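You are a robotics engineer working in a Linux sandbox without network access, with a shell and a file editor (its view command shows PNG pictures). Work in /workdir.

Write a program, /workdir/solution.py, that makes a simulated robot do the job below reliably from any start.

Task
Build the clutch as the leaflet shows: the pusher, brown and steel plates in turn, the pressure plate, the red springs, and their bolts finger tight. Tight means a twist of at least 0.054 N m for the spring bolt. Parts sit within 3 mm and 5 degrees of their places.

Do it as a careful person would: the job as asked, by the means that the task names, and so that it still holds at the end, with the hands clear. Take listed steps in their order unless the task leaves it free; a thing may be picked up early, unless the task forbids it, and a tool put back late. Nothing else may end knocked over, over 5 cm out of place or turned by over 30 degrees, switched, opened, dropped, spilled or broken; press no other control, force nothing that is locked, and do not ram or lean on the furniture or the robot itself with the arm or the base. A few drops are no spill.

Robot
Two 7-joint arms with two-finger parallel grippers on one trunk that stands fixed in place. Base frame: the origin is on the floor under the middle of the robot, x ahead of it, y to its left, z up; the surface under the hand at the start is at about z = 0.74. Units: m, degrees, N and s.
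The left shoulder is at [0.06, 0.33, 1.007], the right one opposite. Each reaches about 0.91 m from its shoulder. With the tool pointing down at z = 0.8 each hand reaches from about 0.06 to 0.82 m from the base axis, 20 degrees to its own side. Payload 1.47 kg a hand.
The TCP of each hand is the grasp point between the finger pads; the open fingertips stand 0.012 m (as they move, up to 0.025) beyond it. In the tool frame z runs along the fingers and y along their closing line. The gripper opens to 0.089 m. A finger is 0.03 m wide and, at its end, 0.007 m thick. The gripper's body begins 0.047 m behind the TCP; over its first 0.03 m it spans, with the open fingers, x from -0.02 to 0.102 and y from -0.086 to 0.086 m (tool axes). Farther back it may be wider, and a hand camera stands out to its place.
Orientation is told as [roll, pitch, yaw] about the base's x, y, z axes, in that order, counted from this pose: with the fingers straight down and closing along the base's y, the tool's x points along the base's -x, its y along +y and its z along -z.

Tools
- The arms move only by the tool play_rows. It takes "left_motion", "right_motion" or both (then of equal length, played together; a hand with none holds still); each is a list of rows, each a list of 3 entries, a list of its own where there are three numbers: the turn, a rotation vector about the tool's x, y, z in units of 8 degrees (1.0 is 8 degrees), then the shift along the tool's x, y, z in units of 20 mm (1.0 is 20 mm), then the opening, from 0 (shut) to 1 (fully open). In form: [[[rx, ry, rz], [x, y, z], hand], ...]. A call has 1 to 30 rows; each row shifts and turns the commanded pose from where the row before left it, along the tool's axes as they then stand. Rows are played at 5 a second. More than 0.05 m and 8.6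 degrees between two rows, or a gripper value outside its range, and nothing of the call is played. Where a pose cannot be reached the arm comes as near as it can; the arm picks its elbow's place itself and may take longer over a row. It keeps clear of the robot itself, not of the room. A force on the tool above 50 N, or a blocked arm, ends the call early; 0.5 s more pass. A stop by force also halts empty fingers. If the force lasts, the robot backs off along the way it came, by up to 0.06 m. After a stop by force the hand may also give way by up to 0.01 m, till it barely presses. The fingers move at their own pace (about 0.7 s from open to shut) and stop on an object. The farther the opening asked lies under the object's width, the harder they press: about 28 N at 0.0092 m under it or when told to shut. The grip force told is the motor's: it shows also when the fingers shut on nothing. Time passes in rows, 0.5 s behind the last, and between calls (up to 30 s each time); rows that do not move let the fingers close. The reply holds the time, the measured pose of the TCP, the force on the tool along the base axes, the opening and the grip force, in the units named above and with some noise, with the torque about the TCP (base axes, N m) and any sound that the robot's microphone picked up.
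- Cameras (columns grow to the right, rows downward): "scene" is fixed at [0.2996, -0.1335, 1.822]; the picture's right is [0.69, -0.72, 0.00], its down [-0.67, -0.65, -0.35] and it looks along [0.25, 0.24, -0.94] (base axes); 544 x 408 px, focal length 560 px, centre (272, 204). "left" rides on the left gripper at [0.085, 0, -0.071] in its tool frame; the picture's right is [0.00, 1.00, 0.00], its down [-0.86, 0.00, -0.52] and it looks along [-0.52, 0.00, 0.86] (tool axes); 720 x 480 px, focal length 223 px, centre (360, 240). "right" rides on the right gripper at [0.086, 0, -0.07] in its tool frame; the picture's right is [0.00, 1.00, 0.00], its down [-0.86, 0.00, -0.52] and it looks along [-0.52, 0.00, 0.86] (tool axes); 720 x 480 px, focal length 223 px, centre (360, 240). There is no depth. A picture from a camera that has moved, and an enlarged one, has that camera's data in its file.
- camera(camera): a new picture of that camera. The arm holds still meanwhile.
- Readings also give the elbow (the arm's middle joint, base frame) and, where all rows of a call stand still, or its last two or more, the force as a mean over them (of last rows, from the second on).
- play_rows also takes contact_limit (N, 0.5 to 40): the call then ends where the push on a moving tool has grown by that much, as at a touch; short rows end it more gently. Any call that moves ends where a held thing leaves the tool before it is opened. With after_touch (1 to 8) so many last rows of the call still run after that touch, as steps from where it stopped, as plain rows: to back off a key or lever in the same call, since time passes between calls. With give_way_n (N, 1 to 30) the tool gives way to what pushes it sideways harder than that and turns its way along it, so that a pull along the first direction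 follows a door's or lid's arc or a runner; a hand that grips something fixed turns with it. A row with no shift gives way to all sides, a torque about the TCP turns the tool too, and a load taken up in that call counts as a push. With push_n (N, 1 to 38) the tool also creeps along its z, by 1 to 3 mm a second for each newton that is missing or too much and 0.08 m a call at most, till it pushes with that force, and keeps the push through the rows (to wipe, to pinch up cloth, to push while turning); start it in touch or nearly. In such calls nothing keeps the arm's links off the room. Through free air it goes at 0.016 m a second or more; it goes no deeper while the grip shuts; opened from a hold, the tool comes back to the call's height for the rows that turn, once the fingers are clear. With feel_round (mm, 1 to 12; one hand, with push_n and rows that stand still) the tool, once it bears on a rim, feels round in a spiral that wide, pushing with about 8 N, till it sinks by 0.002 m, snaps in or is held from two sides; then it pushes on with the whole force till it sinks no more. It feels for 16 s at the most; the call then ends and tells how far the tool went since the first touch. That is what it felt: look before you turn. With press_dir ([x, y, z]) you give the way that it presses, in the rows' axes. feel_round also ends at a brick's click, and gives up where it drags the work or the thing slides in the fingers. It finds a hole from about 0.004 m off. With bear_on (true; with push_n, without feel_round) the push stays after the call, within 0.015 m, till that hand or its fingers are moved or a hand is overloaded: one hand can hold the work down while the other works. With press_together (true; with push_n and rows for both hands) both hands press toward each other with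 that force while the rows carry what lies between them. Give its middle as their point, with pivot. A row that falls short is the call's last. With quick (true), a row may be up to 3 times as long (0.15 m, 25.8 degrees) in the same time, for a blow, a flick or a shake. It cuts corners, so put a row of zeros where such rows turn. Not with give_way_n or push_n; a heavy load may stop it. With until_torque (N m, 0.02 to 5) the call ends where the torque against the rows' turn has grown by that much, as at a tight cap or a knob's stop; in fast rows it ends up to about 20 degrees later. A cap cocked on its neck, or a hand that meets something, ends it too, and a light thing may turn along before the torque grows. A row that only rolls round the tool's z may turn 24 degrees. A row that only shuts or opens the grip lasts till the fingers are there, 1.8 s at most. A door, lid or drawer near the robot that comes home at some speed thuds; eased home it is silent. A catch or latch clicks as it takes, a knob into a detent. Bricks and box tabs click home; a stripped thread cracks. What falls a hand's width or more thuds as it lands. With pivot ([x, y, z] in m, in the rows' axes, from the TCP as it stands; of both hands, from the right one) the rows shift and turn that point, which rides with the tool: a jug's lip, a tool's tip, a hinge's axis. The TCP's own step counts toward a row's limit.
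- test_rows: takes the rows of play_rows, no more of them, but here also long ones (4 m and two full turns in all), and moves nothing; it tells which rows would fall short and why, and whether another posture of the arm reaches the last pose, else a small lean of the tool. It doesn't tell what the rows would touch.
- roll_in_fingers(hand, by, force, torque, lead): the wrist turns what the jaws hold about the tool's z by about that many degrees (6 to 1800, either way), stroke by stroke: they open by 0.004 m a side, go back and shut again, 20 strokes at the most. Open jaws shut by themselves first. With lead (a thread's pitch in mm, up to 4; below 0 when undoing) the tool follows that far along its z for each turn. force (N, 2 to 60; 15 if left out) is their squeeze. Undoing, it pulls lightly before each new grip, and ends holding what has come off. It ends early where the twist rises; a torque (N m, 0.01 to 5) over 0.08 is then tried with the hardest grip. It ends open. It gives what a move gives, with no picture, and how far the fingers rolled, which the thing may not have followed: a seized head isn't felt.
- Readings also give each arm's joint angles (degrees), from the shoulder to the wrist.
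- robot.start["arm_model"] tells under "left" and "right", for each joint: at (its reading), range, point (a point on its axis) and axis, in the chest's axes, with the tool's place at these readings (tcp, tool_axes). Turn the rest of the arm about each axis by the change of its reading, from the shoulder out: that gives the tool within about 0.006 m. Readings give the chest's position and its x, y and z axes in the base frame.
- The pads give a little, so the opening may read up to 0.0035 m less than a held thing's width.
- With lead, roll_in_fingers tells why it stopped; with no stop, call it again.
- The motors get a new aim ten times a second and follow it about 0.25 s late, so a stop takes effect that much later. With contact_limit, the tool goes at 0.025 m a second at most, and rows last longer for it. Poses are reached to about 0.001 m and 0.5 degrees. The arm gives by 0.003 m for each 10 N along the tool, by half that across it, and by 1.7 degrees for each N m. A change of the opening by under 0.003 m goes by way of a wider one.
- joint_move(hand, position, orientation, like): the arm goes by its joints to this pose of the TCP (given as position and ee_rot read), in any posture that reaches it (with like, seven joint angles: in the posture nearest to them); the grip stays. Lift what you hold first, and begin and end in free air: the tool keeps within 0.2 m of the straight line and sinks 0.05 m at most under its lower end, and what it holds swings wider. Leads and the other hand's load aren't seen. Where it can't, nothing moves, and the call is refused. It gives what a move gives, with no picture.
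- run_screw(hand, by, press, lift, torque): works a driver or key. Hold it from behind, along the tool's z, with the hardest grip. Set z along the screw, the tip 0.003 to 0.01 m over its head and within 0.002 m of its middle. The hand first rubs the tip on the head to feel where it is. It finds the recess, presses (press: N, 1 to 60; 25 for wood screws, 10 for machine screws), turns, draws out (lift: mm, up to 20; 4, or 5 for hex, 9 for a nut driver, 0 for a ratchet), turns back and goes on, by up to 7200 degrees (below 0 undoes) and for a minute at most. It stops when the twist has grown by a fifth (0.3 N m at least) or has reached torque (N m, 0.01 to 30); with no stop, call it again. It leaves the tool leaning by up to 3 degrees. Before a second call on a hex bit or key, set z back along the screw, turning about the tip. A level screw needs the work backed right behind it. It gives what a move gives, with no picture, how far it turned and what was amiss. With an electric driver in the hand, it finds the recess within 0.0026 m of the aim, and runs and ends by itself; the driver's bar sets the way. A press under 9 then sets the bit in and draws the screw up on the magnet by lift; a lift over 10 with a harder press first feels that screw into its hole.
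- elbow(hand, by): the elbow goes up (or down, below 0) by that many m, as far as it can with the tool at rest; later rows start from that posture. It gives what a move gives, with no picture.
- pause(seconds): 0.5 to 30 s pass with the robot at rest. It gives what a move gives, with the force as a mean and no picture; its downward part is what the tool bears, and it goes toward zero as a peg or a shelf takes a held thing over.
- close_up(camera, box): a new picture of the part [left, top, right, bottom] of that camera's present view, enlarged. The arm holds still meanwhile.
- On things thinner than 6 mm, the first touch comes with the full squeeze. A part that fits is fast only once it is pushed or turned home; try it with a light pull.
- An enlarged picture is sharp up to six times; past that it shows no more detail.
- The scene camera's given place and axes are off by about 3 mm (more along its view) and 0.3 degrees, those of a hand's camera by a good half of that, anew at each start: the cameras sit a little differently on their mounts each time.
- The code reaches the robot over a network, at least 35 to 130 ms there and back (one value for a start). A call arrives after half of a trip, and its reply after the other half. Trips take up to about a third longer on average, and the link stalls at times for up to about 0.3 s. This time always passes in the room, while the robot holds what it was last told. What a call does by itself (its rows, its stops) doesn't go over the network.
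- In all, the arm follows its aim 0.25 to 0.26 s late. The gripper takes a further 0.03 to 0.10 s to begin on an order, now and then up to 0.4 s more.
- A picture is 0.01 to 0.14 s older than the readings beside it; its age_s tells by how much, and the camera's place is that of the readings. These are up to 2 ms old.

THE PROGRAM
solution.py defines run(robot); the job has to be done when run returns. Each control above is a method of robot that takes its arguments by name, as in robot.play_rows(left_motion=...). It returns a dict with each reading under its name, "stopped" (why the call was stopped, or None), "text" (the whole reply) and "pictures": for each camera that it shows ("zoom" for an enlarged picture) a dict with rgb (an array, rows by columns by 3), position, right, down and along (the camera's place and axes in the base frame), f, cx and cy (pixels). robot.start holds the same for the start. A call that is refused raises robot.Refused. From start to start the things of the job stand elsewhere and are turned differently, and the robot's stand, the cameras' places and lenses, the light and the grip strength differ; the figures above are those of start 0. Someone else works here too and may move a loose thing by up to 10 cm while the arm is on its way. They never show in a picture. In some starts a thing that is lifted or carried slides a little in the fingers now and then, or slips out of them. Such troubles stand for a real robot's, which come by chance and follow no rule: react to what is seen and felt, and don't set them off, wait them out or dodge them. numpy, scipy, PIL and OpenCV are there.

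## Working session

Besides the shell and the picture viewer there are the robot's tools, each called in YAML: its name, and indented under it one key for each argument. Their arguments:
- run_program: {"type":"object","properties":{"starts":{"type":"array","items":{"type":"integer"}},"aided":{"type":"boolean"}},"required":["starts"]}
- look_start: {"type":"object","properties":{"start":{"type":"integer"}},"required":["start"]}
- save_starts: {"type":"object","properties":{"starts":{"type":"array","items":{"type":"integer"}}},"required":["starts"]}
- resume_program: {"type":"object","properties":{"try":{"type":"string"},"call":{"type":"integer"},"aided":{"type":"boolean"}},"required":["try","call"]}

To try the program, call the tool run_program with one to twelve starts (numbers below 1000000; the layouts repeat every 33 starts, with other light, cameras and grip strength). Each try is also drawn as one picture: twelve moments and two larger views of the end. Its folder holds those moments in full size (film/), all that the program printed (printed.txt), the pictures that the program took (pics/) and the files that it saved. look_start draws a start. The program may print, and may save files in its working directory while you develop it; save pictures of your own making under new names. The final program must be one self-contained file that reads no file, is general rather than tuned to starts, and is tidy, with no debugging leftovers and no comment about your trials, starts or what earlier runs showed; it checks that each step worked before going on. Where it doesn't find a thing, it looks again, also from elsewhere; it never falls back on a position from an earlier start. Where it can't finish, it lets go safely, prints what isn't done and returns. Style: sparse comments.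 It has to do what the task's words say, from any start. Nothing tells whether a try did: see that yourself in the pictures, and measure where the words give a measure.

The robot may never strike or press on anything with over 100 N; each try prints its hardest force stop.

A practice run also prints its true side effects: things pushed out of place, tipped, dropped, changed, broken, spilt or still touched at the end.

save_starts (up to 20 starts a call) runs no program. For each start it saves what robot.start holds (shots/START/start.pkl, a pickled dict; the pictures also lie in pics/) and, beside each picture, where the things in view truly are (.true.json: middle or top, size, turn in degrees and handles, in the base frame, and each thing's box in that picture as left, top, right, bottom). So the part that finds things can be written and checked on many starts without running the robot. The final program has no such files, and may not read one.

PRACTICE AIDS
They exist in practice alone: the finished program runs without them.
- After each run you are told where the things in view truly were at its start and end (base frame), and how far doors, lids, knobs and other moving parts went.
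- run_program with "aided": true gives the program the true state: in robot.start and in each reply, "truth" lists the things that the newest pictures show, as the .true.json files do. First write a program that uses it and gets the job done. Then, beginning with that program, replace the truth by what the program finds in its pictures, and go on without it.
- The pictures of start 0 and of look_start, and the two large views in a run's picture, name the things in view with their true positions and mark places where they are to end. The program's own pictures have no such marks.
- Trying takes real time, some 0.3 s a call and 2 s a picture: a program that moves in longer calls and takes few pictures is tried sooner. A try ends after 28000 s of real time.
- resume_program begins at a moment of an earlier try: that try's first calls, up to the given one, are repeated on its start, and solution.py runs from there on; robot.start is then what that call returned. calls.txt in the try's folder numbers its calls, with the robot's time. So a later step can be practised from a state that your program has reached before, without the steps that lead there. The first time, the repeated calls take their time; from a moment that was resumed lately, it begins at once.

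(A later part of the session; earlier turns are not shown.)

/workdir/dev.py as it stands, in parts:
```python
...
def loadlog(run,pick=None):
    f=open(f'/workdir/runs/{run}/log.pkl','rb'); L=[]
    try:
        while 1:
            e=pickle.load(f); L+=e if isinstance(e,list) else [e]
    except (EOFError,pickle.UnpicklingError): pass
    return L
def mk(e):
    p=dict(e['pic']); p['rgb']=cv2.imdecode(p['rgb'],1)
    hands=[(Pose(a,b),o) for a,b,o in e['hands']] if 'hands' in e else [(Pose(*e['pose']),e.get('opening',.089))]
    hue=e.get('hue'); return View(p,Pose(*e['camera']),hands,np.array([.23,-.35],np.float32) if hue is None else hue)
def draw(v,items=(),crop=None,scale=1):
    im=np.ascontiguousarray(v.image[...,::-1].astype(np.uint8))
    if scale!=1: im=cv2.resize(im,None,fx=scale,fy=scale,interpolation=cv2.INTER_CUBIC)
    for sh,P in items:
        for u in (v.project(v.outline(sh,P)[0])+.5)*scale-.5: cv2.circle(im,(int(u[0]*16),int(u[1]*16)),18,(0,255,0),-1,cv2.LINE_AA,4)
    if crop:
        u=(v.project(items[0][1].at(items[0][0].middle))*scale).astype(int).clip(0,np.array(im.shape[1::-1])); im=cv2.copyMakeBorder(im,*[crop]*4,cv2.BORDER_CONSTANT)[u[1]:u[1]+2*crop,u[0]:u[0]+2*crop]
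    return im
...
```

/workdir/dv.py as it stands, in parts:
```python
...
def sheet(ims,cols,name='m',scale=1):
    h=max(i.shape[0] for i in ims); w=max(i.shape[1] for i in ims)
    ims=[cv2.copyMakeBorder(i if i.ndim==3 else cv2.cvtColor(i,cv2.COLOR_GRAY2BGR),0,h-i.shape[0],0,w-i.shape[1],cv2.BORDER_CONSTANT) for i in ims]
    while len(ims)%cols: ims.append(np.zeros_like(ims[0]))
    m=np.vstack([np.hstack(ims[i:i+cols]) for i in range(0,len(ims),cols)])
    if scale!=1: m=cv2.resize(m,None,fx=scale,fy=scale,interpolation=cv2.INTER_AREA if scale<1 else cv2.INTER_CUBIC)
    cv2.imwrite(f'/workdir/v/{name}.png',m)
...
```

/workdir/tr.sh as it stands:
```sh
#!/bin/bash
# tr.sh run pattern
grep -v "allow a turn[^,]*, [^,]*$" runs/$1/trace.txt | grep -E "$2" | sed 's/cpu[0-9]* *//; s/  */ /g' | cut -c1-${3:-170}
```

View /workdir/v/m.png

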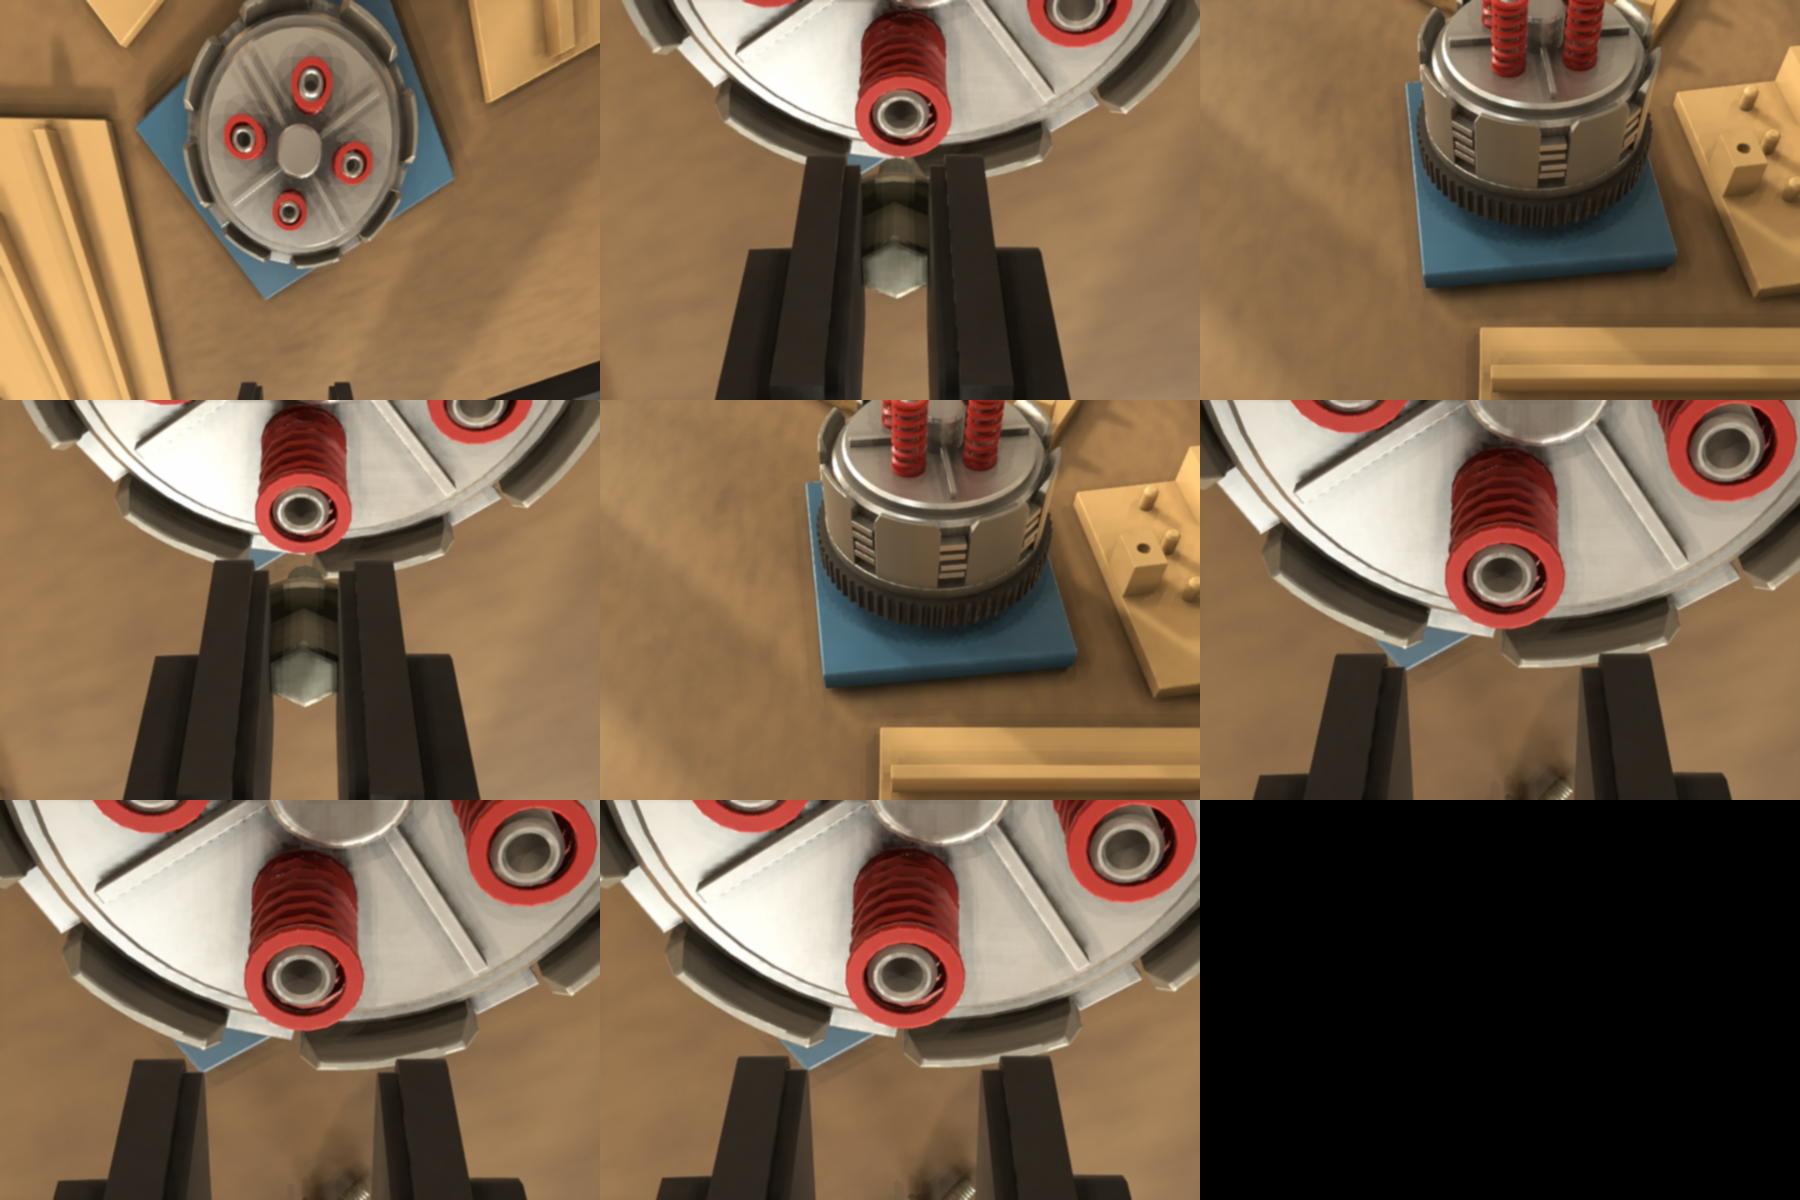

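```bash
cd /workdir; cat > a1.py <<'E'
from dev import *
L=loadlog('029_start200')
print(L[203]['truth'][0])
for n in (196,203,206,209,221,224):
    print(n)
    for t in L[n]['truth']:
        print('   ',{k:(np.round(np.array(v)*1e3,1).tolist() if k in('middle','top','size') else v) for k,v in t.items() if k not in('box',)}) if ('bolt' in str(t.get('name')) or n==196) else 0
E
python3 a1.py | cut -c1-220; grep -l roll_in_fingers runs/*/calls.txt | head -20
```

```text
{'name': 'clutch basket', 'centre': [0.485, 0.114, 0.788], 'size': [0.164, 0.144, 0.096], 'yaw': -83.0, 'tilt': 0, 'foot_top_z': [0.74, 0.836]}
196
    {'name': 'clutch basket', 'centre': [0.485, 0.114, 0.788], 'size': [164.0, 144.0, 96.0], 'yaw': -83.0, 'tilt': 0, 'foot_top_z': [0.74, 0.836]}
    {'name': 'friction plate', 'centre': [0.485, 0.114, 0.799], 'size': [121.0, 121.0, 3.0], 'yaw': -174.0, 'tilt': 0, 'foot_top_z': [0.797, 0.8]}
    {'name': 'friction plate', 'centre': [0.485, 0.114, 0.79], 'size': [121.0, 121.0, 3.0], 'yaw': -173.0, 'tilt': 0, 'foot_top_z': [0.788, 0.791]}
    {'name': 'friction plate', 'centre': [0.485, 0.115, 0.794], 'size': [121.0, 121.0, 3.0], 'yaw': 96.0, 'tilt': 0, 'foot_top_z': [0.793, 0.796]}
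    {'name': 'friction plate', 'centre': [0.485, 0.115, 0.785], 'size': [121.0, 121.0, 3.0], 'yaw': -173.0, 'tilt': 0, 'foot_top_z': [0.784, 0.787]}
    {'name': 'steel plate', 'centre': [0.485, 0.115, 0.788], 'size': [109.0, 109.0, 2.0], 'yaw': 8.0, 'tilt': 0, 'foot_top_z': [0.787, 0.788]}
    {'name': 'steel plate', 'centre': [0.485, 0.115, 0.796], 'size': [109.0, 109.0, 2.0], 'yaw': -84.0, 'tilt': 0, 'foot_top_z': [0.796, 0.797]}
    {'name': 'steel plate', 'centre': [0.485, 0.115, 0.792], 'size': [109.0, 109.0, 2.0], 'yaw': -83.0, 'tilt': 0, 'foot_top_z': [0.791, 0.793]}
    {'name': 'pressure plate', 'centre': [0.485, 0.114, 0.812], 'size': [109.0, 109.0, 23.0], 'yaw': -83.0, 'tilt': 0, 'foot_top_z': [0.8, 0.823]}
    {'name': 'clutch pusher', 'centre': [0.485, 0.114, 0.796], 'size': [17.0, 17.0, 21.0], 'yaw': 1.0, 'tilt': 0, 'foot_top_z': [0.785, 0.806]}
    {'name': 'clutch spring', 'centre': [0.465, 0.13, 0.823], 'size': [17.0, 17.0, 26.0], 'yaw': -147.0, 'tilt': 0, 'foot_top_z': [0.81, 0.836]}
    {'name': 'clutch spring', 'centre': [0.47, 0.094, 0.823], 'size': [17.0, 17.0, 26.0], 'yaw': 51.0, 'tilt': 0, 'foot_top_z': [0.81, 0.836]}
    {'name': 'clutch spring', 'centre': [0.504, 0.098, 0.823], 'size': [17.0, 17.0, 26.0], 'yaw': 40.0, 'tilt': 0, 'foot_top_z': [0.81, 0.836]}
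    {'name': 'clutch spring', 'centre': [0.502, 0.134, 0.823], 'size': [17.0, 17.0, 26.0], 'yaw': -146.0, 'tilt': 0, 'foot_top_z': [0.81, 0.836]}
    {'name': 'spring bolt', 'centre': [0.587, 0.037, 0.75], 'size': [19.0, 19.0, 24.0], 'yaw': -115.0, 'tilt': 119, 'foot_top_z': [0.733, 0.767]}
    {'name': 'spring bolt', 'centre': [0.753, 0.122, 0.752], 'size': [19.0, 19.0, 24.0], 'yaw': 37.0, 'tilt': 0, 'foot_top_z': [0.74, 0.764]}
203
    {'name': 'spring bolt', 'centre': [0.466, 0.13, 0.864], 'size': [19.0, 19.0, 24.0], 'yaw': -148.0, 'tilt': 0, 'foot_top_z': [0.852, 0.876]}
    {'name': 'spring bolt', 'centre': [0.753, 0.122, 0.752], 'size': [19.0, 19.0, 24.0], 'yaw': 37.0, 'tilt': 0, 'foot_top_z': [0.74, 0.764]}
206
    {'name': 'spring bolt', 'centre': [0.466, 0.129, 0.865], 'size': [19.0, 19.0, 24.0], 'yaw': -149.0, 'tilt': 1, 'foot_top_z': [0.853, 0.877]}
    {'name': 'spring bolt', 'centre': [0.753, 0.122, 0.752], 'size': [19.0, 19.0, 24.0], 'yaw': 37.0, 'tilt': 0, 'foot_top_z': [0.74, 0.764]}
209
    {'name': 'spring bolt', 'centre': [0.466, 0.13, 0.865], 'size': [19.0, 19.0, 24.0], 'yaw': -149.0, 'tilt': 1, 'foot_top_z': [0.853, 0.878]}
    {'name': 'spring bolt', 'centre': [0.753, 0.122, 0.752], 'size': [19.0, 19.0, 24.0], 'yaw': 37.0, 'tilt': 0, 'foot_top_z': [0.74, 0.764]}
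221
    {'name': 'spring bolt', 'centre': [0.466, 0.129, 0.867], 'size': [19.0, 19.0, 24.0], 'yaw': -149.0, 'tilt': 3, 'foot_top_z': [0.854, 0.88]}
    {'name': 'spring bolt', 'centre': [0.753, 0.122, 0.752], 'size': [19.0, 19.0, 24.0], 'yaw': 37.0, 'tilt': 0, 'foot_top_z': [0.74, 0.764]}
224
    {'name': 'spring bolt', 'centre': [0.344, 0.179, 0.747], 'size': [19.0, 19.0, 24.0], 'yaw': -76.0, 'tilt': 62, 'foot_top_z': [0.733, 0.762]}
    {'name': 'spring bolt', 'centre': [0.753, 0.122, 0.752], 'size': [19.0, 19.0, 24.0], 'yaw': 37.0, 'tilt': 0, 'foot_top_z': [0.74, 0.764]}
runs/021_start0/calls.txt
runs/029_start200/calls.txt
```

```bash
cd /workdir; ls runs/021_start0; tail -40 runs/021_start0/printed.txt | cut -c1-200; tail -42 runs/021_start0/calls.txt | cut -c1-200; ls x*.py; sed -n '935,950p' runs/029_start200/calls.txt | cut -c1-220
```

```text
calls.txt
film
film.png
log.pkl
pics
printed.txt
solution.py
3 [421.7 453.9 760.2] yaw -68.7 tilt 0.0 0.58
  psi 0.0
   at grasp True tcp [374.5 435.5 783.2] tip 758.0 w 25.6 F [-0.8  0.4 -0.7]
   gripped tcp [374.6 435.5 783.2] tip 757.9 w 17.1 F [-0.4 -0.8 -0.6]
   basket [465.3 118.9 740.1] yaw 180.0 tilt 0.0 0.81
   in hand [ 0.6 -1.2  0.8] yaw 0.4 tilt 0.5 0.09
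   down True [0.  0.3 0.6] tcp [415.9 119.9 836.9] tip 812.3 w 0.2 F [-0.5  0.   0.3]
    tcp [415.8 119.9 836.9] tip 811.6 w 22.1 F [0.8 0.4 0.3]
   seat [465.2 119.2 794.7] yaw -90.2 tilt 1.2 0.49 expected 0.0585
   truth [('frict', 0.791, 0), ('frict', 0.788, 0), ('frict', 0.785, 0), ('steel', 0.793, 0), ('steel', 0.797, 0), ('steel', 0.795, 0)]
4 [ 650.3 -219.8  760.3] yaw -77.6 tilt 0.3 0.65
   at grasp True tcp [ 651.2 -219.8  800.8] tip 775.8 w 29.2 F [ 0.5 -0.5  0.6]
   gripped tcp [ 650.5 -220.2  800.2] tip 774.9 w 21.6 F [ 0.4 -1.  -0.3]
   basket [465.2 119.2 740.1] yaw -180.0 tilt 0.0 0.18
   in hand [ 0.1  0.5 -0.2] yaw -0.0 tilt 1.9 0.63
   down True [ 1.2 -1.3  0.7] tcp [465.1 116.9 855.5] tip 830.2 w 21.6 F [-2.6  2.3 -0.1]
    tcp [465.5 116.6 855.8] tip 830.6 w 25.5 F [-0.5  2.7  0.5]
   seat [465.2 118.7 798.4] yaw -90.2 tilt 0.5 0.52 expected 0.061500000000000006
   truth [('frict', 0.791, 0), ('frict', 0.788, 0), ('frict', 0.785, 0), ('steel', 0.793, 0), ('steel', 0.797, 0), ('steel', 0.795, 0), ('press', 0.812, 0)]
part [581.8  91.5 765.9] yaw -34.3 tilt 179.8 0.72
   at grasp True tcp [582.8  91.3 783.3] tip 758.1 w 25.0 F [-0.4 -0.8  0.2]
   gripped tcp [582.7  91.4 783.2] tip 757.9 w 15.8 F [-0.1 -0.1 -0.2]
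   basket [465.  118.9 740.1] yaw 179.8 tilt 0.0 0.28
   in hand [ 1.  -0.1 -0. ] yaw -0.0 tilt 0.2 0.8
   down True part [446.2 101.  821.1] yaw 45.0 tilt 0.2 tcp [446.2 100.8 864.3] tip 839.0 w 15.8 F [-0.2  0.2 -0.5]
   truth [('clutch spring', [0.447, 0.101, 0.823], 0)]
part [592.5 131.8 740.1] yaw 0.1 tilt 9.7 0.57
[590.3 132.1 740. ] yaw -27.9 tilt 0.0
   at grasp True tcp [590.2 132.2 781.2] tip 755.9 w 19.0 F [-0.1 -0.1 -0.2]
   gripped tcp [590.2 131.8 781.6] tip 756.4 w 11.2 F [-1.   0.6  0.2]
   basket [465.1 118.8 740.1] yaw 179.9 tilt 0.0 0.32
   in hand [-0.2 -0.4 -0.2] yaw 0.0 tilt 2.5 0.43
   down False part [447.2 100.9 828.6] yaw 16.9 tilt 0.2 tcp [447.1 101.  870.4] tip 845.2 w 11.2 F [0.3 0.1 0.2]
 {'stopped': None, 't': 605.4, 'fingers rolled': 1080.0, 'strokes': 7}
    tcp [446.5 101.4 867.1] tip 841.8 w 18.0 F [ 0.5  0.2 -1.3]
 {'stopped': None, 't': 672.7, 'fingers rolled': 1060.0, 'strokes': 7}
    tcp [447.2 101.  864.1] tip 838.8 w 18.0 F [-0.2 -0.2  0. ]
 {'stopped': 'the twist at the wrist rose to the torque asked for', 't': 695.0, 'fingers rolled': 57.0, 'strokes': 2}
    tcp [447.1 101.1 863.8] tip 838.5 w 18.0 F [ 0.2 -0.4 -0.7]
   truth [('clutch spring', [0.447, 0.101, 0.823], 0)]
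411 511.5 s play_rows
412 512.2 s play_rows
413 513.0 s play_rows
414 513.8 s play_rows
415 513.8 s close_up
416 515.0 s play_rows
417 516.4 s play_rows
418 518.4 s play_rows
419 518.4 s close_up
420 521.0 s play_rows
421 521.1 s close_up
422 523.3 s play_rows
423 523.4 s close_up
424 525.6 s play_rows
425 525.7 s close_up
426 527.9 s close_up
427 531.9 s play_rows
428 532.7 s play_rows
429 533.6 s play_rows
430 534.4 s play_rows
431 535.7 s play_rows
432 537.7 s play_rows
433 540.4 s play_rows
434 540.5 s close_up
435 540.6 s close_up
436 542.0 s play_rows
437 542.8 s play_rows
438 543.5 s play_rows
439 544.3 s play_rows
440 545.0 s play_rows
441 546.2 s play_rows
442 546.2 s close_up
443 605.4 s roll_in_fingers
444 605.4 s close_up
445 672.7 s roll_in_fingers
446 672.8 s close_up
447 695.0 s roll_in_fingers
448 695.1 s close_up
449 696.5 s play_rows
450 699.1 s play_rows
451 699.1 s close_up
452 702.3 s play_rows
xh.py
xt.py
935 1493.1 s play_rows
936 1493.9 s play_rows
937 1494.6 s play_rows
938 1495.4 s play_rows
939 1496.1 s play_rows
940 1496.9 s play_rows
941 1497.6 s play_rows
942 1498.4 s play_rows
943 1499.2 s play_rows
944 1500.2 s play_rows
945 1501.2 s play_rows
946 1502.0 s play_rows
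947 1503.3 s play_rows
948 1503.3 s close_up
949 1503.5 s close_up
950 1503.7 s close_up
```

```bash
cd /workdir; ./tr.sh 029_start202 '.' 175 | sed -n '/===== steel/,$p' | grep -v -E 'jump|> |confirm_basket|view_basket' | head -75
```

```text
 303.1 c162 ===== steel plate 3 rss167
 334.0 c175 sup pick_up (v49) steel plate [ 582.3 -125.1 759.5] y14.4 t0.1 0.90
 344.5 c187 sup measure_load (v50) steel plate [ 580.8 -120.9 780.3] y6.9 t0.1 0.57
 350.1 c189 sup measure_load (v51) steel plate [526.3 60.9 881.2] y90.2 t0.1 0.59
 366.7 c205 sup plate_is_seated (v53) steel plate [526.9 60.7 789.8] y87.4 t0.2 0.19
 396.9 c222 sup find_basket (v54, v55, v56, v57, v58, v59) wall [527.3 60.6 740. ] y90.4 t0.0 0.81
 396.9 c222 sup find_basket (v56, v57, v58) wall [ 582.9 -248.6 740. ] y170.0 t0.0 0.32
 396.9 c222 sup find_basket (v57) wall [ 825.6 -517. 740. ] y-0.2 t0.0 0.00
 416.4 c224 sup plate_is_seated (v60) steel plate [526.8 61.5 792.6] y90.8 t0.2 0.31
 503.7 c249 sup pick_up (v70) steel plate [ 442.5 -131. 759.6] y9.4 t0.2 0.95
 512.4 c259 sup measure_load (v71) steel plate [ 443.9 -134.7 781. ] y13.3 t0.4 0.88
 517.9 c261 sup measure_load (v72) steel plate [528.3 60.7 879.5] y90.3 t0.3 0.86
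 536.5 c280 sup plate_is_seated (v74) steel plate [526.7 61.5 790.4] y90.3 t0.2 0.20
 569.5 c298 sup find_basket (v75, v76, v77, v78, v79, v80) wall [527.3 60.5 740. ] y90.4 t0.0 0.82
 569.5 c298 sup find_basket (v78) wall [ 861.1 -440.2 740. ] y142.1 t0.0 0.06
 569.5 c298 sup find_basket (v77, v78, v79) wall [ 573.9 -260.7 740. ] y2.5 t0.0 0.26
 589.6 c300 sup plate_is_seated (v81) steel plate [526.4 61.3 790.3] y90.2 t0.2 0.21
 668.3 c323 sup pick_up (v91) steel plate [ 448.6 -271. 759.8] y28.4 t0.1 0.89
 678.0 c334 sup measure_load (v92) steel plate [ 448.2 -271.9 779.6] y28.5 t0.0 0.81
 684.1 c336 sup measure_load (v93) steel plate [526.1 59.8 881.8] y-59.8 t0.1 0.80
 701.3 c353 sup plate_is_seated (v95) steel plate [526.1 60.5 787.6] y90.4 t0.1 0.19
 735.3 c371 sup find_basket (v96, v97, v98, v99, v100, v101) wall [527.3 60.6 740. ] y90.4 t0.0 0.75
 735.3 c371 sup find_basket (v98, v99, v100) wall [ 574.7 -260.5 740. ] y2.7 t0.0 0.15
 756.0 c373 sup plate_is_seated (v102) steel plate [526.9 61.2 789.7] y90.5 t0.1 0.18
 819.6 c390 sup pick_up (v109) steel plate [527.2 60.2 808. ] y0.2 t2.7 0.83
 832.3 c404 sup measure_load (v110) steel plate [527.2 61.4 829.1] y0.3 t2.7 0.76
 835.3 c406 sup measure_load (v111) steel plate [526.9 59.7 880.1] y-0.0 t0.2 0.83
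 854.5 c425 sup plate_is_seated (v113) steel plate [527. 60.4 781.5] y90.1 t0.0 0.24
 888.1 c443 sup find_basket (v114, v115, v116, v117, v118, v119) wall [527.4 60.7 740. ] y90.2 t0.0 0.83
 888.1 c443 sup find_basket (v116, v117, v118) wall [ 575. -260. 740.] y2.5 t0.0 0.16
 911.2 c445 sup plate_is_seated (v120) steel plate [526.5 60.9 789.4] y90.3 t0.1 0.20
 974.7 c462 sup pick_up (v127) steel plate [527. 60.5 808. ] y0.4 t3.0 0.83
 987.8 c476 sup measure_load (v128) steel plate [531.8 61.5 830.3] y-4.4 t0.7 0.80
 990.8 c478 sup measure_load (v129) steel plate [525.2 58.5 881.5] y0.4 t0.3 0.81
 1009.1 c496 sup plate_is_seated (v131) steel plate [526. 59.8 787.1] y89.2 t0.2 0.21
 1042.2 c514 sup find_basket (v132, v133, v134, v135, v136, v137) wall [527.1 60.5 740. ] y90.2 t0.0 0.85
 1042.2 c514 sup find_basket (v134, v135, v136) wall [ 574.6 -260.1 740. ] y2.5 t0.0 0.20
 1042.2 c514 sup find_basket (v135) wall [ 833.3 -517. 740. ] y-0.2 t0.0 0.03
 1063.3 c516 sup plate_is_seated (v138) steel plate [526. 60.5 786.8] y89.4 t0.2 0.21
 1109.1 c528 ! insert_plate no steel plate could be found and reached
 1144.8 c545 sup find_basket (v145, v146, v147, v148, v149, v150) wall [527. 60.8 740. ] y90.3 t0.0 0.84
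 1144.8 c545 sup find_basket (v148) wall [ 861.7 -441.3 740. ] y42.4 t0.0 0.03
 1144.8 c545 sup find_basket (v147, v148, v149) wall [ 573. -260.1 740. ] y2.4 t0.0 0.21
 1162.9 c547 sup plate_is_seated (v151) steel plate [528. 61. 786.6] y89.0 t0.1 0.23
 1208.4 c559 ! insert_plate no steel plate could be found and reached
```

```bash
cd /workdir; cat > a1.py <<'E'
from dev import *
L=loadlog('029_start202')
ims=[]
for n in (45,51,53,60,72,74):
    v=mk(L[n]); print(n,L[n]['tag'],[(t['centre'],t['yaw'],t['tilt'],t['foot_top_z']) for t in L[n]['truth'] if t['name'] in('steel plate','clutch basket') and abs(t['centre'][1]-.06)<.05]); ims.append(cv2.resize(draw(v),(660,440)))
sheet(ims,3)
E
python3 a1.py;  ./tr.sh 029_start202 'release|short|stop|take' 175 | sed -n 4,14p
```

```text
45 view_basket [([0.527, 0.06, 0.788], -90.0, 0, [0.74, 0.836])]
51 check_plate [([0.527, 0.06, 0.788], -90.0, 0, [0.74, 0.836]), ([0.526, 0.06, 0.882], 12.0, 0, [0.881, 0.883])]
53 view_basket [([0.527, 0.06, 0.788], -90.0, 0, [0.74, 0.836]), ([0.527, 0.062, 0.806], 13.0, 3, [0.802, 0.809])]
60 view_basket [([0.527, 0.06, 0.788], -90.0, 0, [0.74, 0.836]), ([0.527, 0.062, 0.806], 13.0, 3, [0.802, 0.809])]
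72 check_plate [([0.527, 0.06, 0.788], -90.0, 0, [0.74, 0.836]), ([0.528, 0.061, 0.881], 0.0, 0, [0.88, 0.882]), ([0.527, 0.062, 0.806], 13.0, 3, [0.802, 0.809])]
74 view_basket [([0.527, 0.06, 0.788], -90.0, 0, [0.74, 0.836]), ([0.527, 0.061, 0.807], 0.0, 3, [0.803, 0.812]), ([0.527, 0.062, 0.806], 13.0, 3, [0.801, 0.81])]
 278.1 c140 take left brown plate [498.7 304.8 759.8] y4.6 t0.2 0.0183 1 -> None w17.8
 296.1 c156 release left 0.004 -> None tool [532.6 112.2 836. ] y-5.6 t179.7 w22.5
 342.4 c184 take left steel plate [ 582.4 -124.8 759.7] y14.5 t0.1 0.0134 1 -> None w12.9
 360.3 c200 release left 0.004 -> None tool [531. 13.5 836.4] y0.2 t179.9 w17.6
 510.3 c256 take left steel plate [ 442.3 -131. 759.9] y9.5 t0.1 0.0134 1 -> None w12.8
 529.7 c274 release left 0.004 -> None tool [531.3 107. 835.6] y-9.4 t179.5 w17.3
 675.9 c331 take right steel plate [ 448.3 -270.8 759.8] y28.5 t0.1 0.0134 1 -> None w12.2
 694.8 c348 release right 0.004 -> None tool [526.4 12.6 835.5] y0.2 t179.8 w16.9
 829.3 c400 take right steel plate [527. 60.4 807.5] y0.3 t2.7 0.0134 1 -> None w12.5
 847.9 c420 release right 0.004 -> None tool [529.5 12.5 836.8] y2.1 t179.8 w17.4
 984.0 c471 take right steel plate [527. 60.6 807.5] y0.4 t3.1 0.0134 1 -> None w12.9
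```

View /workdir/v/m.png

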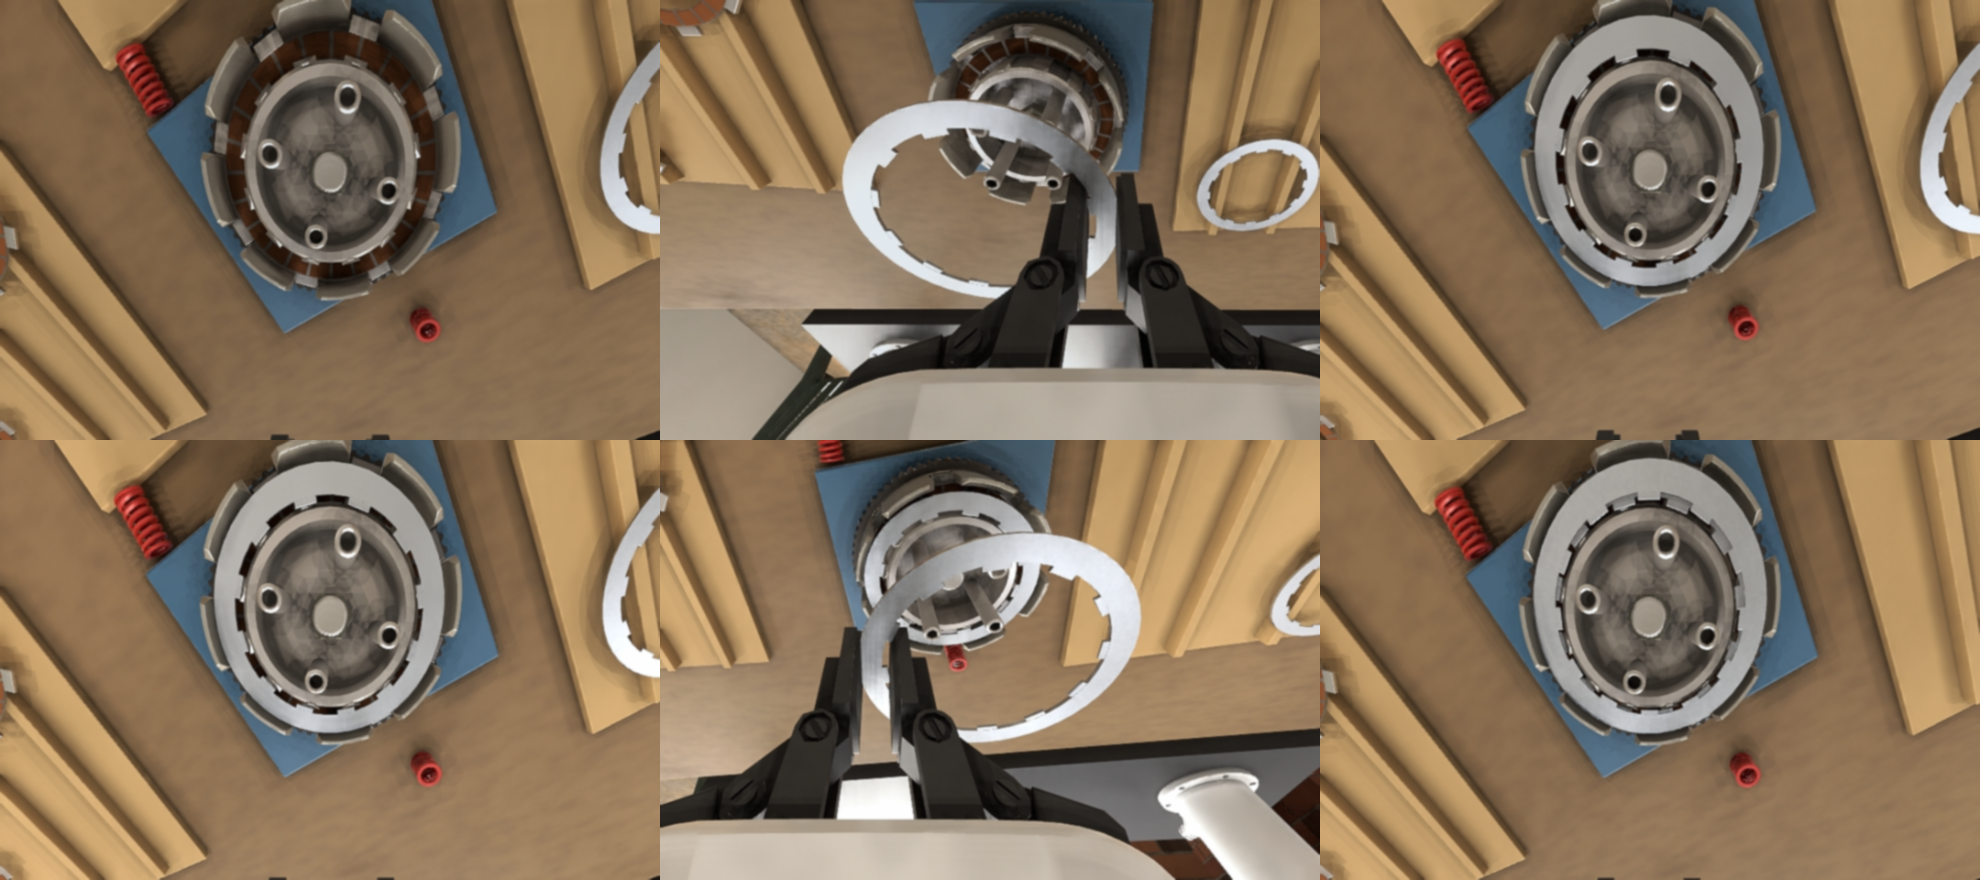

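```bash
cd /workdir; ./tr.sh 029_start202 '.' 260 | sed -n '/===== steel/,$p' | grep -E 'recognise|look_for|survey|examine .*->|plan_grasp' | grep -v '> survey\|> look' | head -24; echo; ./tr.sh 029_start204 '.' 200 | sed -n '/===== pusher/,/===== brown/p' | grep -v -E 'jump|> |find_basket' | head -40
```

```text
 317.9 c170 recognise_plate (v46, v47, v48) steel plate [ 0.582 -0.124 0.763] [0. 0. 1.] -> (0.7994, steel plate, [ 582.4 -124.8 759.7] y14.5 t0.1) 
 317.9 c170 examine ['steel plate']@[ 582. -125. 762.] -> True 
 328.0 c173 plan_grasp ['steel plate']@[ 582. -125. 762.] -> (left, G(end1 [ 534.9 -130.6 775.3] y-83.0 t179.9 c0.1)) 
 396.9 c222 survey -> None [527.3 60.6 740. ] y90.4 t0.0 T([573.5 369.4 740. ] y175.6 t0.0, [ 515.5 -197.8 740. ] y2.5 t0.0) R([681.8 60.1 740. ] y0.2 t0.0) spr[614, 128, 755] bol[624, 8, 755] spr[410, 48, 755] bol[676, 84, 767] ste[442, -130, 763] spr[700, -7
 424.6 c230 recognise_fallen (v61, v62, v63) steel plate [527.2 60.3 740. ] y90.3 t0.0 46.5 -> (0.8399, steel plate, [526.7 61.7 804.1] y12.5 t2.9) 
 424.6 c230 look_for_missing steel plate -> None 
 462.2 c236 recognise_plate (v64, v65, v66) steel plate [0.527 0.062 0.806] [-0.008 0.049 0.999] -> (0.7539, steel plate, [526.8 61.9 804.3] y12.6 t3.0) 
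 462.2 c236 examine ['steel plate']@[527. 62. 806.] -> True 
 462.2 c236 plan_grasp ['steel plate']@[527. 62. 806.] -> None 
 485.1 c244 recognise_plate (v67, v68, v69) steel plate [ 0.442 -0.13 0.763] [0. 0. 1.] -> (0.8169, steel plate, [ 442.3 -131. 759.9] y9.5 t0.1) 
 485.1 c244 examine ['steel plate']@[ 442. -131. 762.] -> True 
 497.5 c247 plan_grasp ['steel plate']@[ 442. -131. 762.] -> (left, G(end1 [ 490. -128.1 775.6] y-86.5 t179.9 c0.0)) 
 569.5 c298 survey -> None [527.3 60.5 740. ] y90.4 t0.0 T([573.5 369.4 740. ] y175.7 t0.0, [ 515.5 -198. 740. ] y2.4 t0.0) R([682.1 60. 740. ] y0.2 t0.0) spr[614, 128, 755] bol[626, 10, 755] spr[410, 48, 755] bol[676, 84, 767] spr[700, -72, 755] bol[746, 54, 
 597.7 c306 recognise_fallen (v82, v83, v84) steel plate [527.1 60.7 740. ] y90.2 t0.0 46.5 -> (0.7454, steel plate, [526.8 60.4 806.2] y0.1 t2.9) 
 597.7 c306 look_for_missing steel plate -> None 
 635.2 c312 recognise_plate (v85, v86, v87) steel plate [0.527 0.061 0.808] [-0.011 0.05 0.999] -> (0.7458, steel plate, [526.8 60.4 805.9] y0.1 t3.1) 
 635.2 c312 examine ['steel plate']@[527. 60. 808.] -> True 
 635.2 c312 plan_grasp ['steel plate']@[527. 60. 808.] -> None 
 655.8 c320 recognise_plate (v88, v89, v90) steel plate [ 0.448 -0.27 0.763] [0. 0. 1.] -> (0.7779, steel plate, [ 448.3 -270.8 759.8] y28.5 t0.1) 
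 655.8 c320 examine ['steel plate']@[ 448. -271. 762.] -> True 
 655.8 c321 plan_grasp ['steel plate']@[ 448. -271. 762.] -> (right, G(end1 [ 496.1 -272.1 775.4] y88.5 t179.9 c0.0)) 
 735.3 c371 survey -> None [527.3 60.6 740. ] y90.4 t0.0 T([ 515.4 -198. 740. ] y2.4 t0.0, [573.7 369.4 740. ] y175.6 t0.0) R([682.2 60. 740. ] y0.2 t0.0) spr[614, 128, 755] bol[626, 8, 755] spr[410, 48, 755] bol[676, 84, 767] spr[700, -70, 755] bol[746, 54, 7
 764.3 c379 recognise_fallen (v103, v104, v105) steel plate [527.1 60.6 740. ] y90.2 t0.0 46.5 -> (0.8035, steel plate, [526.8 60.4 807.4] y0.2 t2.7) 
 764.3 c379 look_for_missing steel plate -> None 

 150.1 c66 ===== pusher 1 rss167
 262.6 c105 sup pick_up (v42) pusher [ 758.8 -216.7 739.4] y0.0 t0.0 0.89
 336.0 c160 sup confirm_basket (v49) basket [416. 11.6 740. ] y8.5 t0.0 0.73
 346.8 c172 stop right stopped in row 1 (right hand): the force on the tool changed by as much as was asked; the commanded pose now l [1.0, -1.2, 0.2]
 346.8 c172 short right 3.0 [416.4 11.4 840.5] y20.5 t179.3
 349.8 c175 stop right stopped in row 1 (right hand): the force on the tool changed by as much as was asked; the commanded pose now l [-0.4, 1.5, -0.4]
 349.8 c175 short right 33.3 [415.8 11.3 842.7] y20.5 t179.3
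 349.8 c175 ! insert_part the right hand is caught
 406.5 c197 sup pusher_is_seated (v56) pusher [414.8 10.7 784.2] y0.0 t0.0 0.44
 406.5 c197 sup pusher_is_seated (v56) bore [414.6 10.7 740. ] y8.7 t0.0 0.01
 406.5 c197 ===== brown plate 4 rss169
```

```bash
cd /workdir; ./tr.sh 029_start204 '.' 200 | sed -n '/===== pusher/,/===== brown/p' | grep -v -E 'jump|^[^-]*> |find_basket|survey' | head -40; echo; ./tr.sh 029_start219 '.' 200 | sed -n '/===== pusher/,/===== brown/p' | grep -v -E 'jump|^[^-]*> |find_basket|survey|confirm' | head -90
```

```text
 150.1 c66 ===== pusher 1 rss167
 163.7 c74 recognise_part (v27, v28, v29) (bolt, pusher) [ 0.424 -0.126 0.755] -> (0.5772, bolt, [ 425.9 -126.8 739.5] y-0.0 t0.0) 
 163.7 c74 examine ['bolt']@[ 426. -127. 751.] -> True 
 185.6 c82 recognise_part (v30, v31, v32) (bolt, pusher) [0.594 0.096 0.755] -> (0.6689, bolt, [594.9 96.4 739.9] y-0.0 t0.0) 
 185.6 c82 examine ['bolt']@[595. 96. 752.] -> True 
 202.4 c88 recognise_part (v33, v34, v35) (bolt, pusher) [0.672 0.034 0.767] -> (0.6768, bolt, [670.4 33.8 751.6] y-0.1 t3.3) 
 202.4 c88 examine ['bolt']@[671. 34. 763.] -> True 
 220.1 c94 recognise_part (v36, v37, v38) (bolt, pusher) [0.756 0.228 0.755] -> (0.6654, bolt, [757.8 228.3 739.3] y0.0 t0.0) 
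 220.1 c94 examine ['bolt']@[758. 228. 751.] -> True 
 244.7 c102 recognise_part (v39, v40, v41) (bolt, pusher) [ 0.76 -0.218 0.755] -> (0.6732, pusher, [ 759.4 -216.6 739.3] y-0.0 t0.0) 
 244.7 c102 examine ['pusher']@[ 759. -217. 750.] -> True 
 244.7 c103 plan_grasp ['pusher']@[ 759. -217. 750.] -> (right, G(end1 [ 758.9 -216.6 778.2] y-0.0 t160.0 c0.4)) 
 262.6 c105 sup pick_up (v42) pusher [ 758.8 -216.7 739.4] y0.0 t0.0 0.89
 269.1 c112 take right pusher [ 759.4 -216.6 739.3] y-0.0 t0.0 0.017 1 -> None w16.7
 271.0 c114 pick_up ['pusher']@[ 759. -217. 750.] right G(end1 [ 758.9 -216.6 778.2] y-0.0 t160.0 c0.4) -> None 
 271.0 c115 plan_meeting right [ 0. 0. 15.2] y180.0 t180.0 -> ([ 459.3 -157.1 990.4] y-22.4 t99.7, [ 460. -103.2 990. ] y-0.0 t90.0) 
 280.9 c119 measure_load right (v43, v44) -> None [-12.8 -0.1 36.4] y180.0 t160.3 sup 0.75
 289.4 c128 take left pusher [ 459.1 -118.6 988.6] y-179.8 t90.1 0.007 -1 -> None w6.9
 290.6 c129 release right 0.007 -> None tool [ 459. -157.1 988.6] y-22.2 t99.5 w23.9
 299.8 c134 hand_over right -> left 
 299.8 c135 plan_meeting left [ 0. 0. 19.] y180.0 t180.0 -> ([460.1 -95.4 990.1] y-0.0 t90.0, [ 460. -153.6 990. ] y-0.0 t90.0) 
 307.2 c139 measure_load left (v45, v46) -> None [-0. 0.2 18.5] y0.0 t0.4 sup 0.85
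 314.9 c147 take right pusher [ 460.3 -114.2 990.2] y-0.9 t90.6 0.017 1 -> None w16.6
 316.1 c148 release left 0.007 -> None tool [460.5 -95.7 990.3] y-0.3 t90.3 w13.9
 324.6 c153 hand_over left -> right 
 333.7 c156 bring_watcher right [416.2 11.7 892.1] y20.5 t179.8 [0.416 0.012 0.852] -> (right, left) 
 336.0 c159 measure_load right (v47, v48) -> None [ 0.5 0. 39.5] y180.0 t179.3 sup 0.70
 336.0 c160 sup confirm_basket (v49) basket [416. 11.6 740. ] y8.5 t0.0 0.73
 346.8 c172 stop right stopped in row 1 (right hand): the force on the tool changed by as much as was asked; the commanded pose now l [1.0, -1.2, 0.2]
 346.8 c172 short right 3.0 [416.4 11.4 840.5] y20.5 t179.3
 348.5 c174 release right 0.0025 -> None tool [416.6 11.1 841. ] y20.2 t179.6 w18.0
 349.8 c175 stop right stopped in row 1 (right hand): the force on the tool changed by as much as was asked; the commanded pose now l [-0.4, 1.5, -0.4]
 349.8 c175 short right 33.3 [415.8 11.3 842.7] y20.5 t179.3
 349.8 c175 ! insert_part the right hand is caught
 406.5 c197 view_basket left -> v56 [414.6 10.7 740. ] y8.7 t0.0
 406.5 c197 sup pusher_is_seated (v56) pusher [414.8 10.7 784.2] y0.0 t0.0 0.44
 406.5 c197 sup pusher_is_seated (v56) bore [414.6 10.7 740. ] y8.7 t0.0 0.01
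 406.5 c197 pusher_is_seated left -> True 
 406.5 c197 ===== brown plate 4 rss169

 156.1 c68 ===== pusher 1 rss167
 165.4 c74 recognise_part (v27, v28, v29) (bolt, pusher) [ 0.766 -0.062 0.755] -> (0.6438, pusher, [767.7 -62.6 761. ] y-0.0 t180.0) 
 165.4 c74 examine ['pusher']@[768. -63. 750.] -> True 
 165.4 c75 plan_grasp ['pusher']@[768. -63. 750.] -> (right, G(end-1 [760.4 -62.6 779.8] y0.0 t140.0 c0.7)) 
 181.3 c77 sup pick_up (v30) pusher [767.7 -62.7 761. ] y-0.0 t180.0 0.04
 181.3 c77 ! pick_up the pusher is no longer where it was
 181.3 c77 ! insert_part the pusher is no longer where it was
 236.0 c97 view_basket right -> v37 [520. -67.9 740. ] y-0.2 t0.0
 236.0 c97 sup pusher_is_seated (v37) pusher [519.9 -67.9 784.7] y0.0 t0.0 0.35
 236.0 c97 sup pusher_is_seated (v37) bore [520. -67.9 740. ] y-0.2 t0.0 0.41
 236.0 c97 pusher_is_seated right -> False 
 245.4 c103 recognise_part (v38, v39, v40) (bolt, pusher) [ 0.754 -0.004 0.755] -> (0.5762, pusher, [755.5 -3.7 729. ] y0.0 t0.0) 
 245.4 c103 examine ['pusher']@[756. -4. 740.] -> True 
 263.3 c106 plan_grasp ['pusher']@[756. -4. 740.] -> (left, G(end1 [757.6 -5.8 772.6] y-45.0 t160.0 c2.3)) 
 269.5 c108 sup pick_up (v41) pusher [755.3 -3.5 728.9] y0.0 t0.2 0.65
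 275.9 c115 take left pusher [755.5 -3.7 729. ] y0.0 t0.0 0.017 1 -> None w16.8
 277.8 c117 pick_up ['pusher']@[756. -4. 740.] left G(end1 [757.6 -5.8 772.6] y-45.0 t160.0 c2.3) -> None 
 277.8 c118 plan_meeting left [ 0. 0. 15.2] y180.0 t180.0 -> ([462.7 105.4 988.5] y22.8 t99.8, [460. 46.9 990. ] y-0.0 t90.0) 
 288.2 c122 measure_load left (v42, v43) -> None [-17.9 0.3 39.4] y180.0 t159.2 sup 0.53
 297.4 c131 ! take the fingers did not shut on the pusher
 297.4 c131 ! hand_over the fingers did not shut on the pusher
 297.4 c131 ! insert_part the fingers did not shut on the pusher
 315.9 c142 release left 0.007 -> None tool [402.4 104.4 781.7] y-33.2 t179.8 w23.7
 318.9 c145 put_down left -> None 
 370.5 c165 view_basket right -> v50 [519.9 -67.6 740. ] y-0.3 t0.0
 370.5 c165 sup pusher_is_seated (v50) pusher [519.8 -67.7 784.7] y-0.0 t0.0 0.35
 370.5 c165 sup pusher_is_seated (v50) bore [519.9 -67.6 740. ] y-0.3 t0.0 0.31
 370.5 c165 pusher_is_seated right -> False 
 383.4 c173 recognise_part (v51, v52, v53) (bolt, pusher) [0.386 0.116 0.755] -> (0.7176, pusher, [385.3 116.5 760.2] y-0.0 t180.0) 
 383.4 c173 examine ['pusher']@[385. 117. 750.] -> True 
 383.4 c174 plan_grasp ['pusher']@[385. 117. 750.] -> (left, G(end-1 [385.3 116.5 775.2] y-30.0 t180.0 c0.0)) 
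 406.2 c176 sup pick_up (v54) pusher [385.1 116.7 760. ] y-0.0 t179.4 0.69
 413.2 c184 take left pusher [385.3 116.5 760.2] y-0.0 t180.0 0.007 -1 -> None w6.8
 415.1 c186 pick_up ['pusher']@[385. 117. 750.] left G(end-1 [385.3 116.5 775.2] y-30.0 t180.0 c0.0) -> None 
 415.1 c187 plan_meeting left [ 0. 0. 19.] y180.0 t180.0 -> ([460.4 101.7 990.2] y0.0 t90.0, [460. 47.2 990. ] y-0.0 t90.0) 
 424.8 c191 measure_load left (v55, v56) -> None [-0.5 -0.1 13.9] y0.0 t0.2 sup 0.81
 433.3 c200 take right pusher [459.3 86.2 987.8] y-0.6 t90.3 0.017 1 -> None w16.7
 434.5 c201 release left 0.007 -> None tool [459.9 100.1 988.3] y-0.4 t90.2 w14.1
 443.1 c206 hand_over left -> right 
 452.2 c209 bring_watcher right [520.6 -67.4 891.9] y11.7 t179.9 [ 0.52 -0.068 0.852] -> (right, left) 
 454.8 c212 measure_load right (v57, v58) -> None [-2. -0. 41.3] y180.0 t179.5 sup 0.82
 465.2 c224 stop right stopped in row 1 (right hand): the force on the tool changed by as much as was asked; the commanded pose now l [0.5, -0.1, 0.2]
 465.2 c224 short right 21.2 [521.5 -67.1 860.5] y11.8 t179.5
 469.6 c230 measure_load right (v60, v61) -> None [-2.2 -0. 41.5] y180.0 t179.5 sup 0.80
 481.2 c244 stop right stopped in row 1 (right hand): the force on the tool changed by as much as was asked; the commanded pose now l [-0.1, -0.3, 0.5]
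 481.2 c244 short right 19.5 [521.1 -66.9 859. ] y11.8 t179.3
 486.4 c251 measure_load right (v63, v64) -> None [-2.4 -0.1 41.8] y180.0 t179.5 sup 0.82
 499.9 c267 stop right stopped in row 1 (right hand): the force on the tool changed by as much as was asked; the commanded pose now l [-0.5, -1.2, 0.2]
 499.9 c267 short right 20.7 [521.4 -66.4 860.5] y11.8 t179.6
 504.2 c273 measure_load right (v66, v67) -> None [-2.3 -0. 41.6] y180.0 t179.5 sup 0.86
 517.5 c289 stop right stopped in row 1 (right hand): the force on the tool changed by as much as was asked; the commanded pose now l [-0.8, 0.0, 0.0]
 517.5 c289 short right 20.2 [521.2 -67.1 859.8] y11.3 t179.5
 521.8 c295 measure_load right (v69, v70) -> None [-2.8 -0.1 42.5] y180.0 t179.8 sup 0.83
 531.1 c306 stop right stopped in row 1 (right hand): the force on the tool changed by as much as was asked; the commanded pose now l [-0.9, -0.2, 0.8]
 531.1 c306 short right 21.0 [523. -66.8 861.5] y11.8 t179.9
 535.8 c312 measure_load right (v72, v73) -> None [-2.9 -0.1 42.5] y180.0 t179.6 sup 0.80
 544.7 c322 stop right stopped in row 1 (right hand): the force on the tool changed by as much as was asked; the commanded pose now l [0.0, -0.4, -0.3]
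 544.7 c322 short right 20.6 [521.9 -66.7 861.1] y11.8 t179.3
 549.0 c328 measure_load right (v75, v76) -> None [-2.8 -0.1 42.3] y180.0 t179.6 sup 0.79
 559.4 c340 stop right stopped in row 1 (right hand): the force on the tool changed by as much as was asked; the commanded pose now l [-0.9, -0.5, 0.2]
 559.4 c340 short right 20.7 [521.9 -67.3 861. ] y11.3 t179.4
 562.3 c343 ! insert_part the pusher does not go into its place
 580.8 c355 release right 0.007 -> None tool [ 392.3 -126.8 782.4] y31.8 t179.8 w24.4
 583.7 c358 put_down right -> None 
 633.4 c377 view_basket right -> v84 [519.7 -67.5 740. ] y-0.3 t0.0
 633.4 c377 sup pusher_is_seated (v84) pusher [519.5 -67.5 784.9] y0.0 t0.0 0.35
 633.4 c377 sup pusher_is_seated (v84) bore [519.7 -67.5 740. ] y-0.3 t0.0 0.49
 633.4 c377 pusher_is_seated right -> False 
 640.9 c383 recognise_part (v85, v86, v87) (bolt, pusher) [ 0.39 -0.13 0.755] -> (0.6559, pusher, [ 391.4 -127.6 740. ] y0.0 t0.0) 
 640.9 c383 examine ['pusher']@[ 391. -128. 751.] -> True 
 640.9 c384 plan_grasp ['pusher']@[ 391. -128. 751.] -> (right, G(end1 [ 391.4 -127.6 780. ] y30.0 t180.0 c1.0)) 
 661.2 c386 sup pick_up (v88) pusher [ 391.4 -127.3 739.8] y0.0 t0.3 0.72
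 667.4 c393 take right pusher [ 391.4 -127.6 740. ] y0.0 t0.0 0.017 1 -> None w16.2
 670.2 c396 pick_up ['pusher']@[ 391. -128. 751.] right G(end1 [ 391.4 -127.6 780. ] y30.0 t180.0 c1.0) -> None 
 672.3 c397 stop right stopped in row 8 (right hand): the held thing left the tool; the commanded pose is now the measured one [0.0, 0.1, -0.3]
 672.3 c397 ! bring_watcher the pusher left the right hand
 672.3 c397 ! insert_part the pusher left the right hand
 725.1 c417 view_basket right -> v95 [520.1 -67.6 740. ] y-0.2 t0.0
 725.1 c417 sup pusher_is_seated (v95) pusher [520. -67.6 784.7] y0.0 t0.0 0.36
 725.1 c417 sup pusher_is_seated (v95) bore [520.1 -67.6 740. ] y-0.2 t0.0 0.42
 725.1 c417 pusher_is_seated right -> False 
 733.0 c423 recognise_part (v96, v97, v98) (bolt, pusher) [ 0.388 -0.12 0.755] -> (0.5674, pusher, [ 389.2 -130.2 742.1] y1.6 t65.1) 
 733.0 c423 examine ['pusher']@[ 389. -121. 747.] -> True 
 749.0 c426 plan_grasp ['pusher']@[ 389. -121. 747.] -> (left, G(end1 [ 387.6 -107.3 770.4] y-88.2 t174.8 c1.2)) 
 754.7 c428 sup pick_up (v99) pusher [ 389.3 -129.9 742.2] y1.7 t65.1 0.66
 761.8 c436 take left pusher [ 389.2 -130.2 742.1] y1.6 t65.1 0.017 1 -> None w16.4
 763.8 c438 pick_up ['pusher']@[ 389. -121. 747.] left G(end1 [ 387.6 -107.3 770.4] y-88.2 t174.8 c1.2) -> None 
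 763.8 c439 plan_meeting left [ 0. 0. 15.2] y180.0 t180.0 -> ([460. 100. 988.4] y-90.0 t119.9, [ 460. 53.1 1006.2] y-0.0 t130.0) 
 772.9 c443 measure_load left (v100, v101) -> None [24.7 -0.2 26.3] y-180.0 t109.0 sup 0.76
 781.5 c452 take right pusher [460.6 66.2 994.5] y-90.0 t131.0 0.007 -1 -> None w6.9
```

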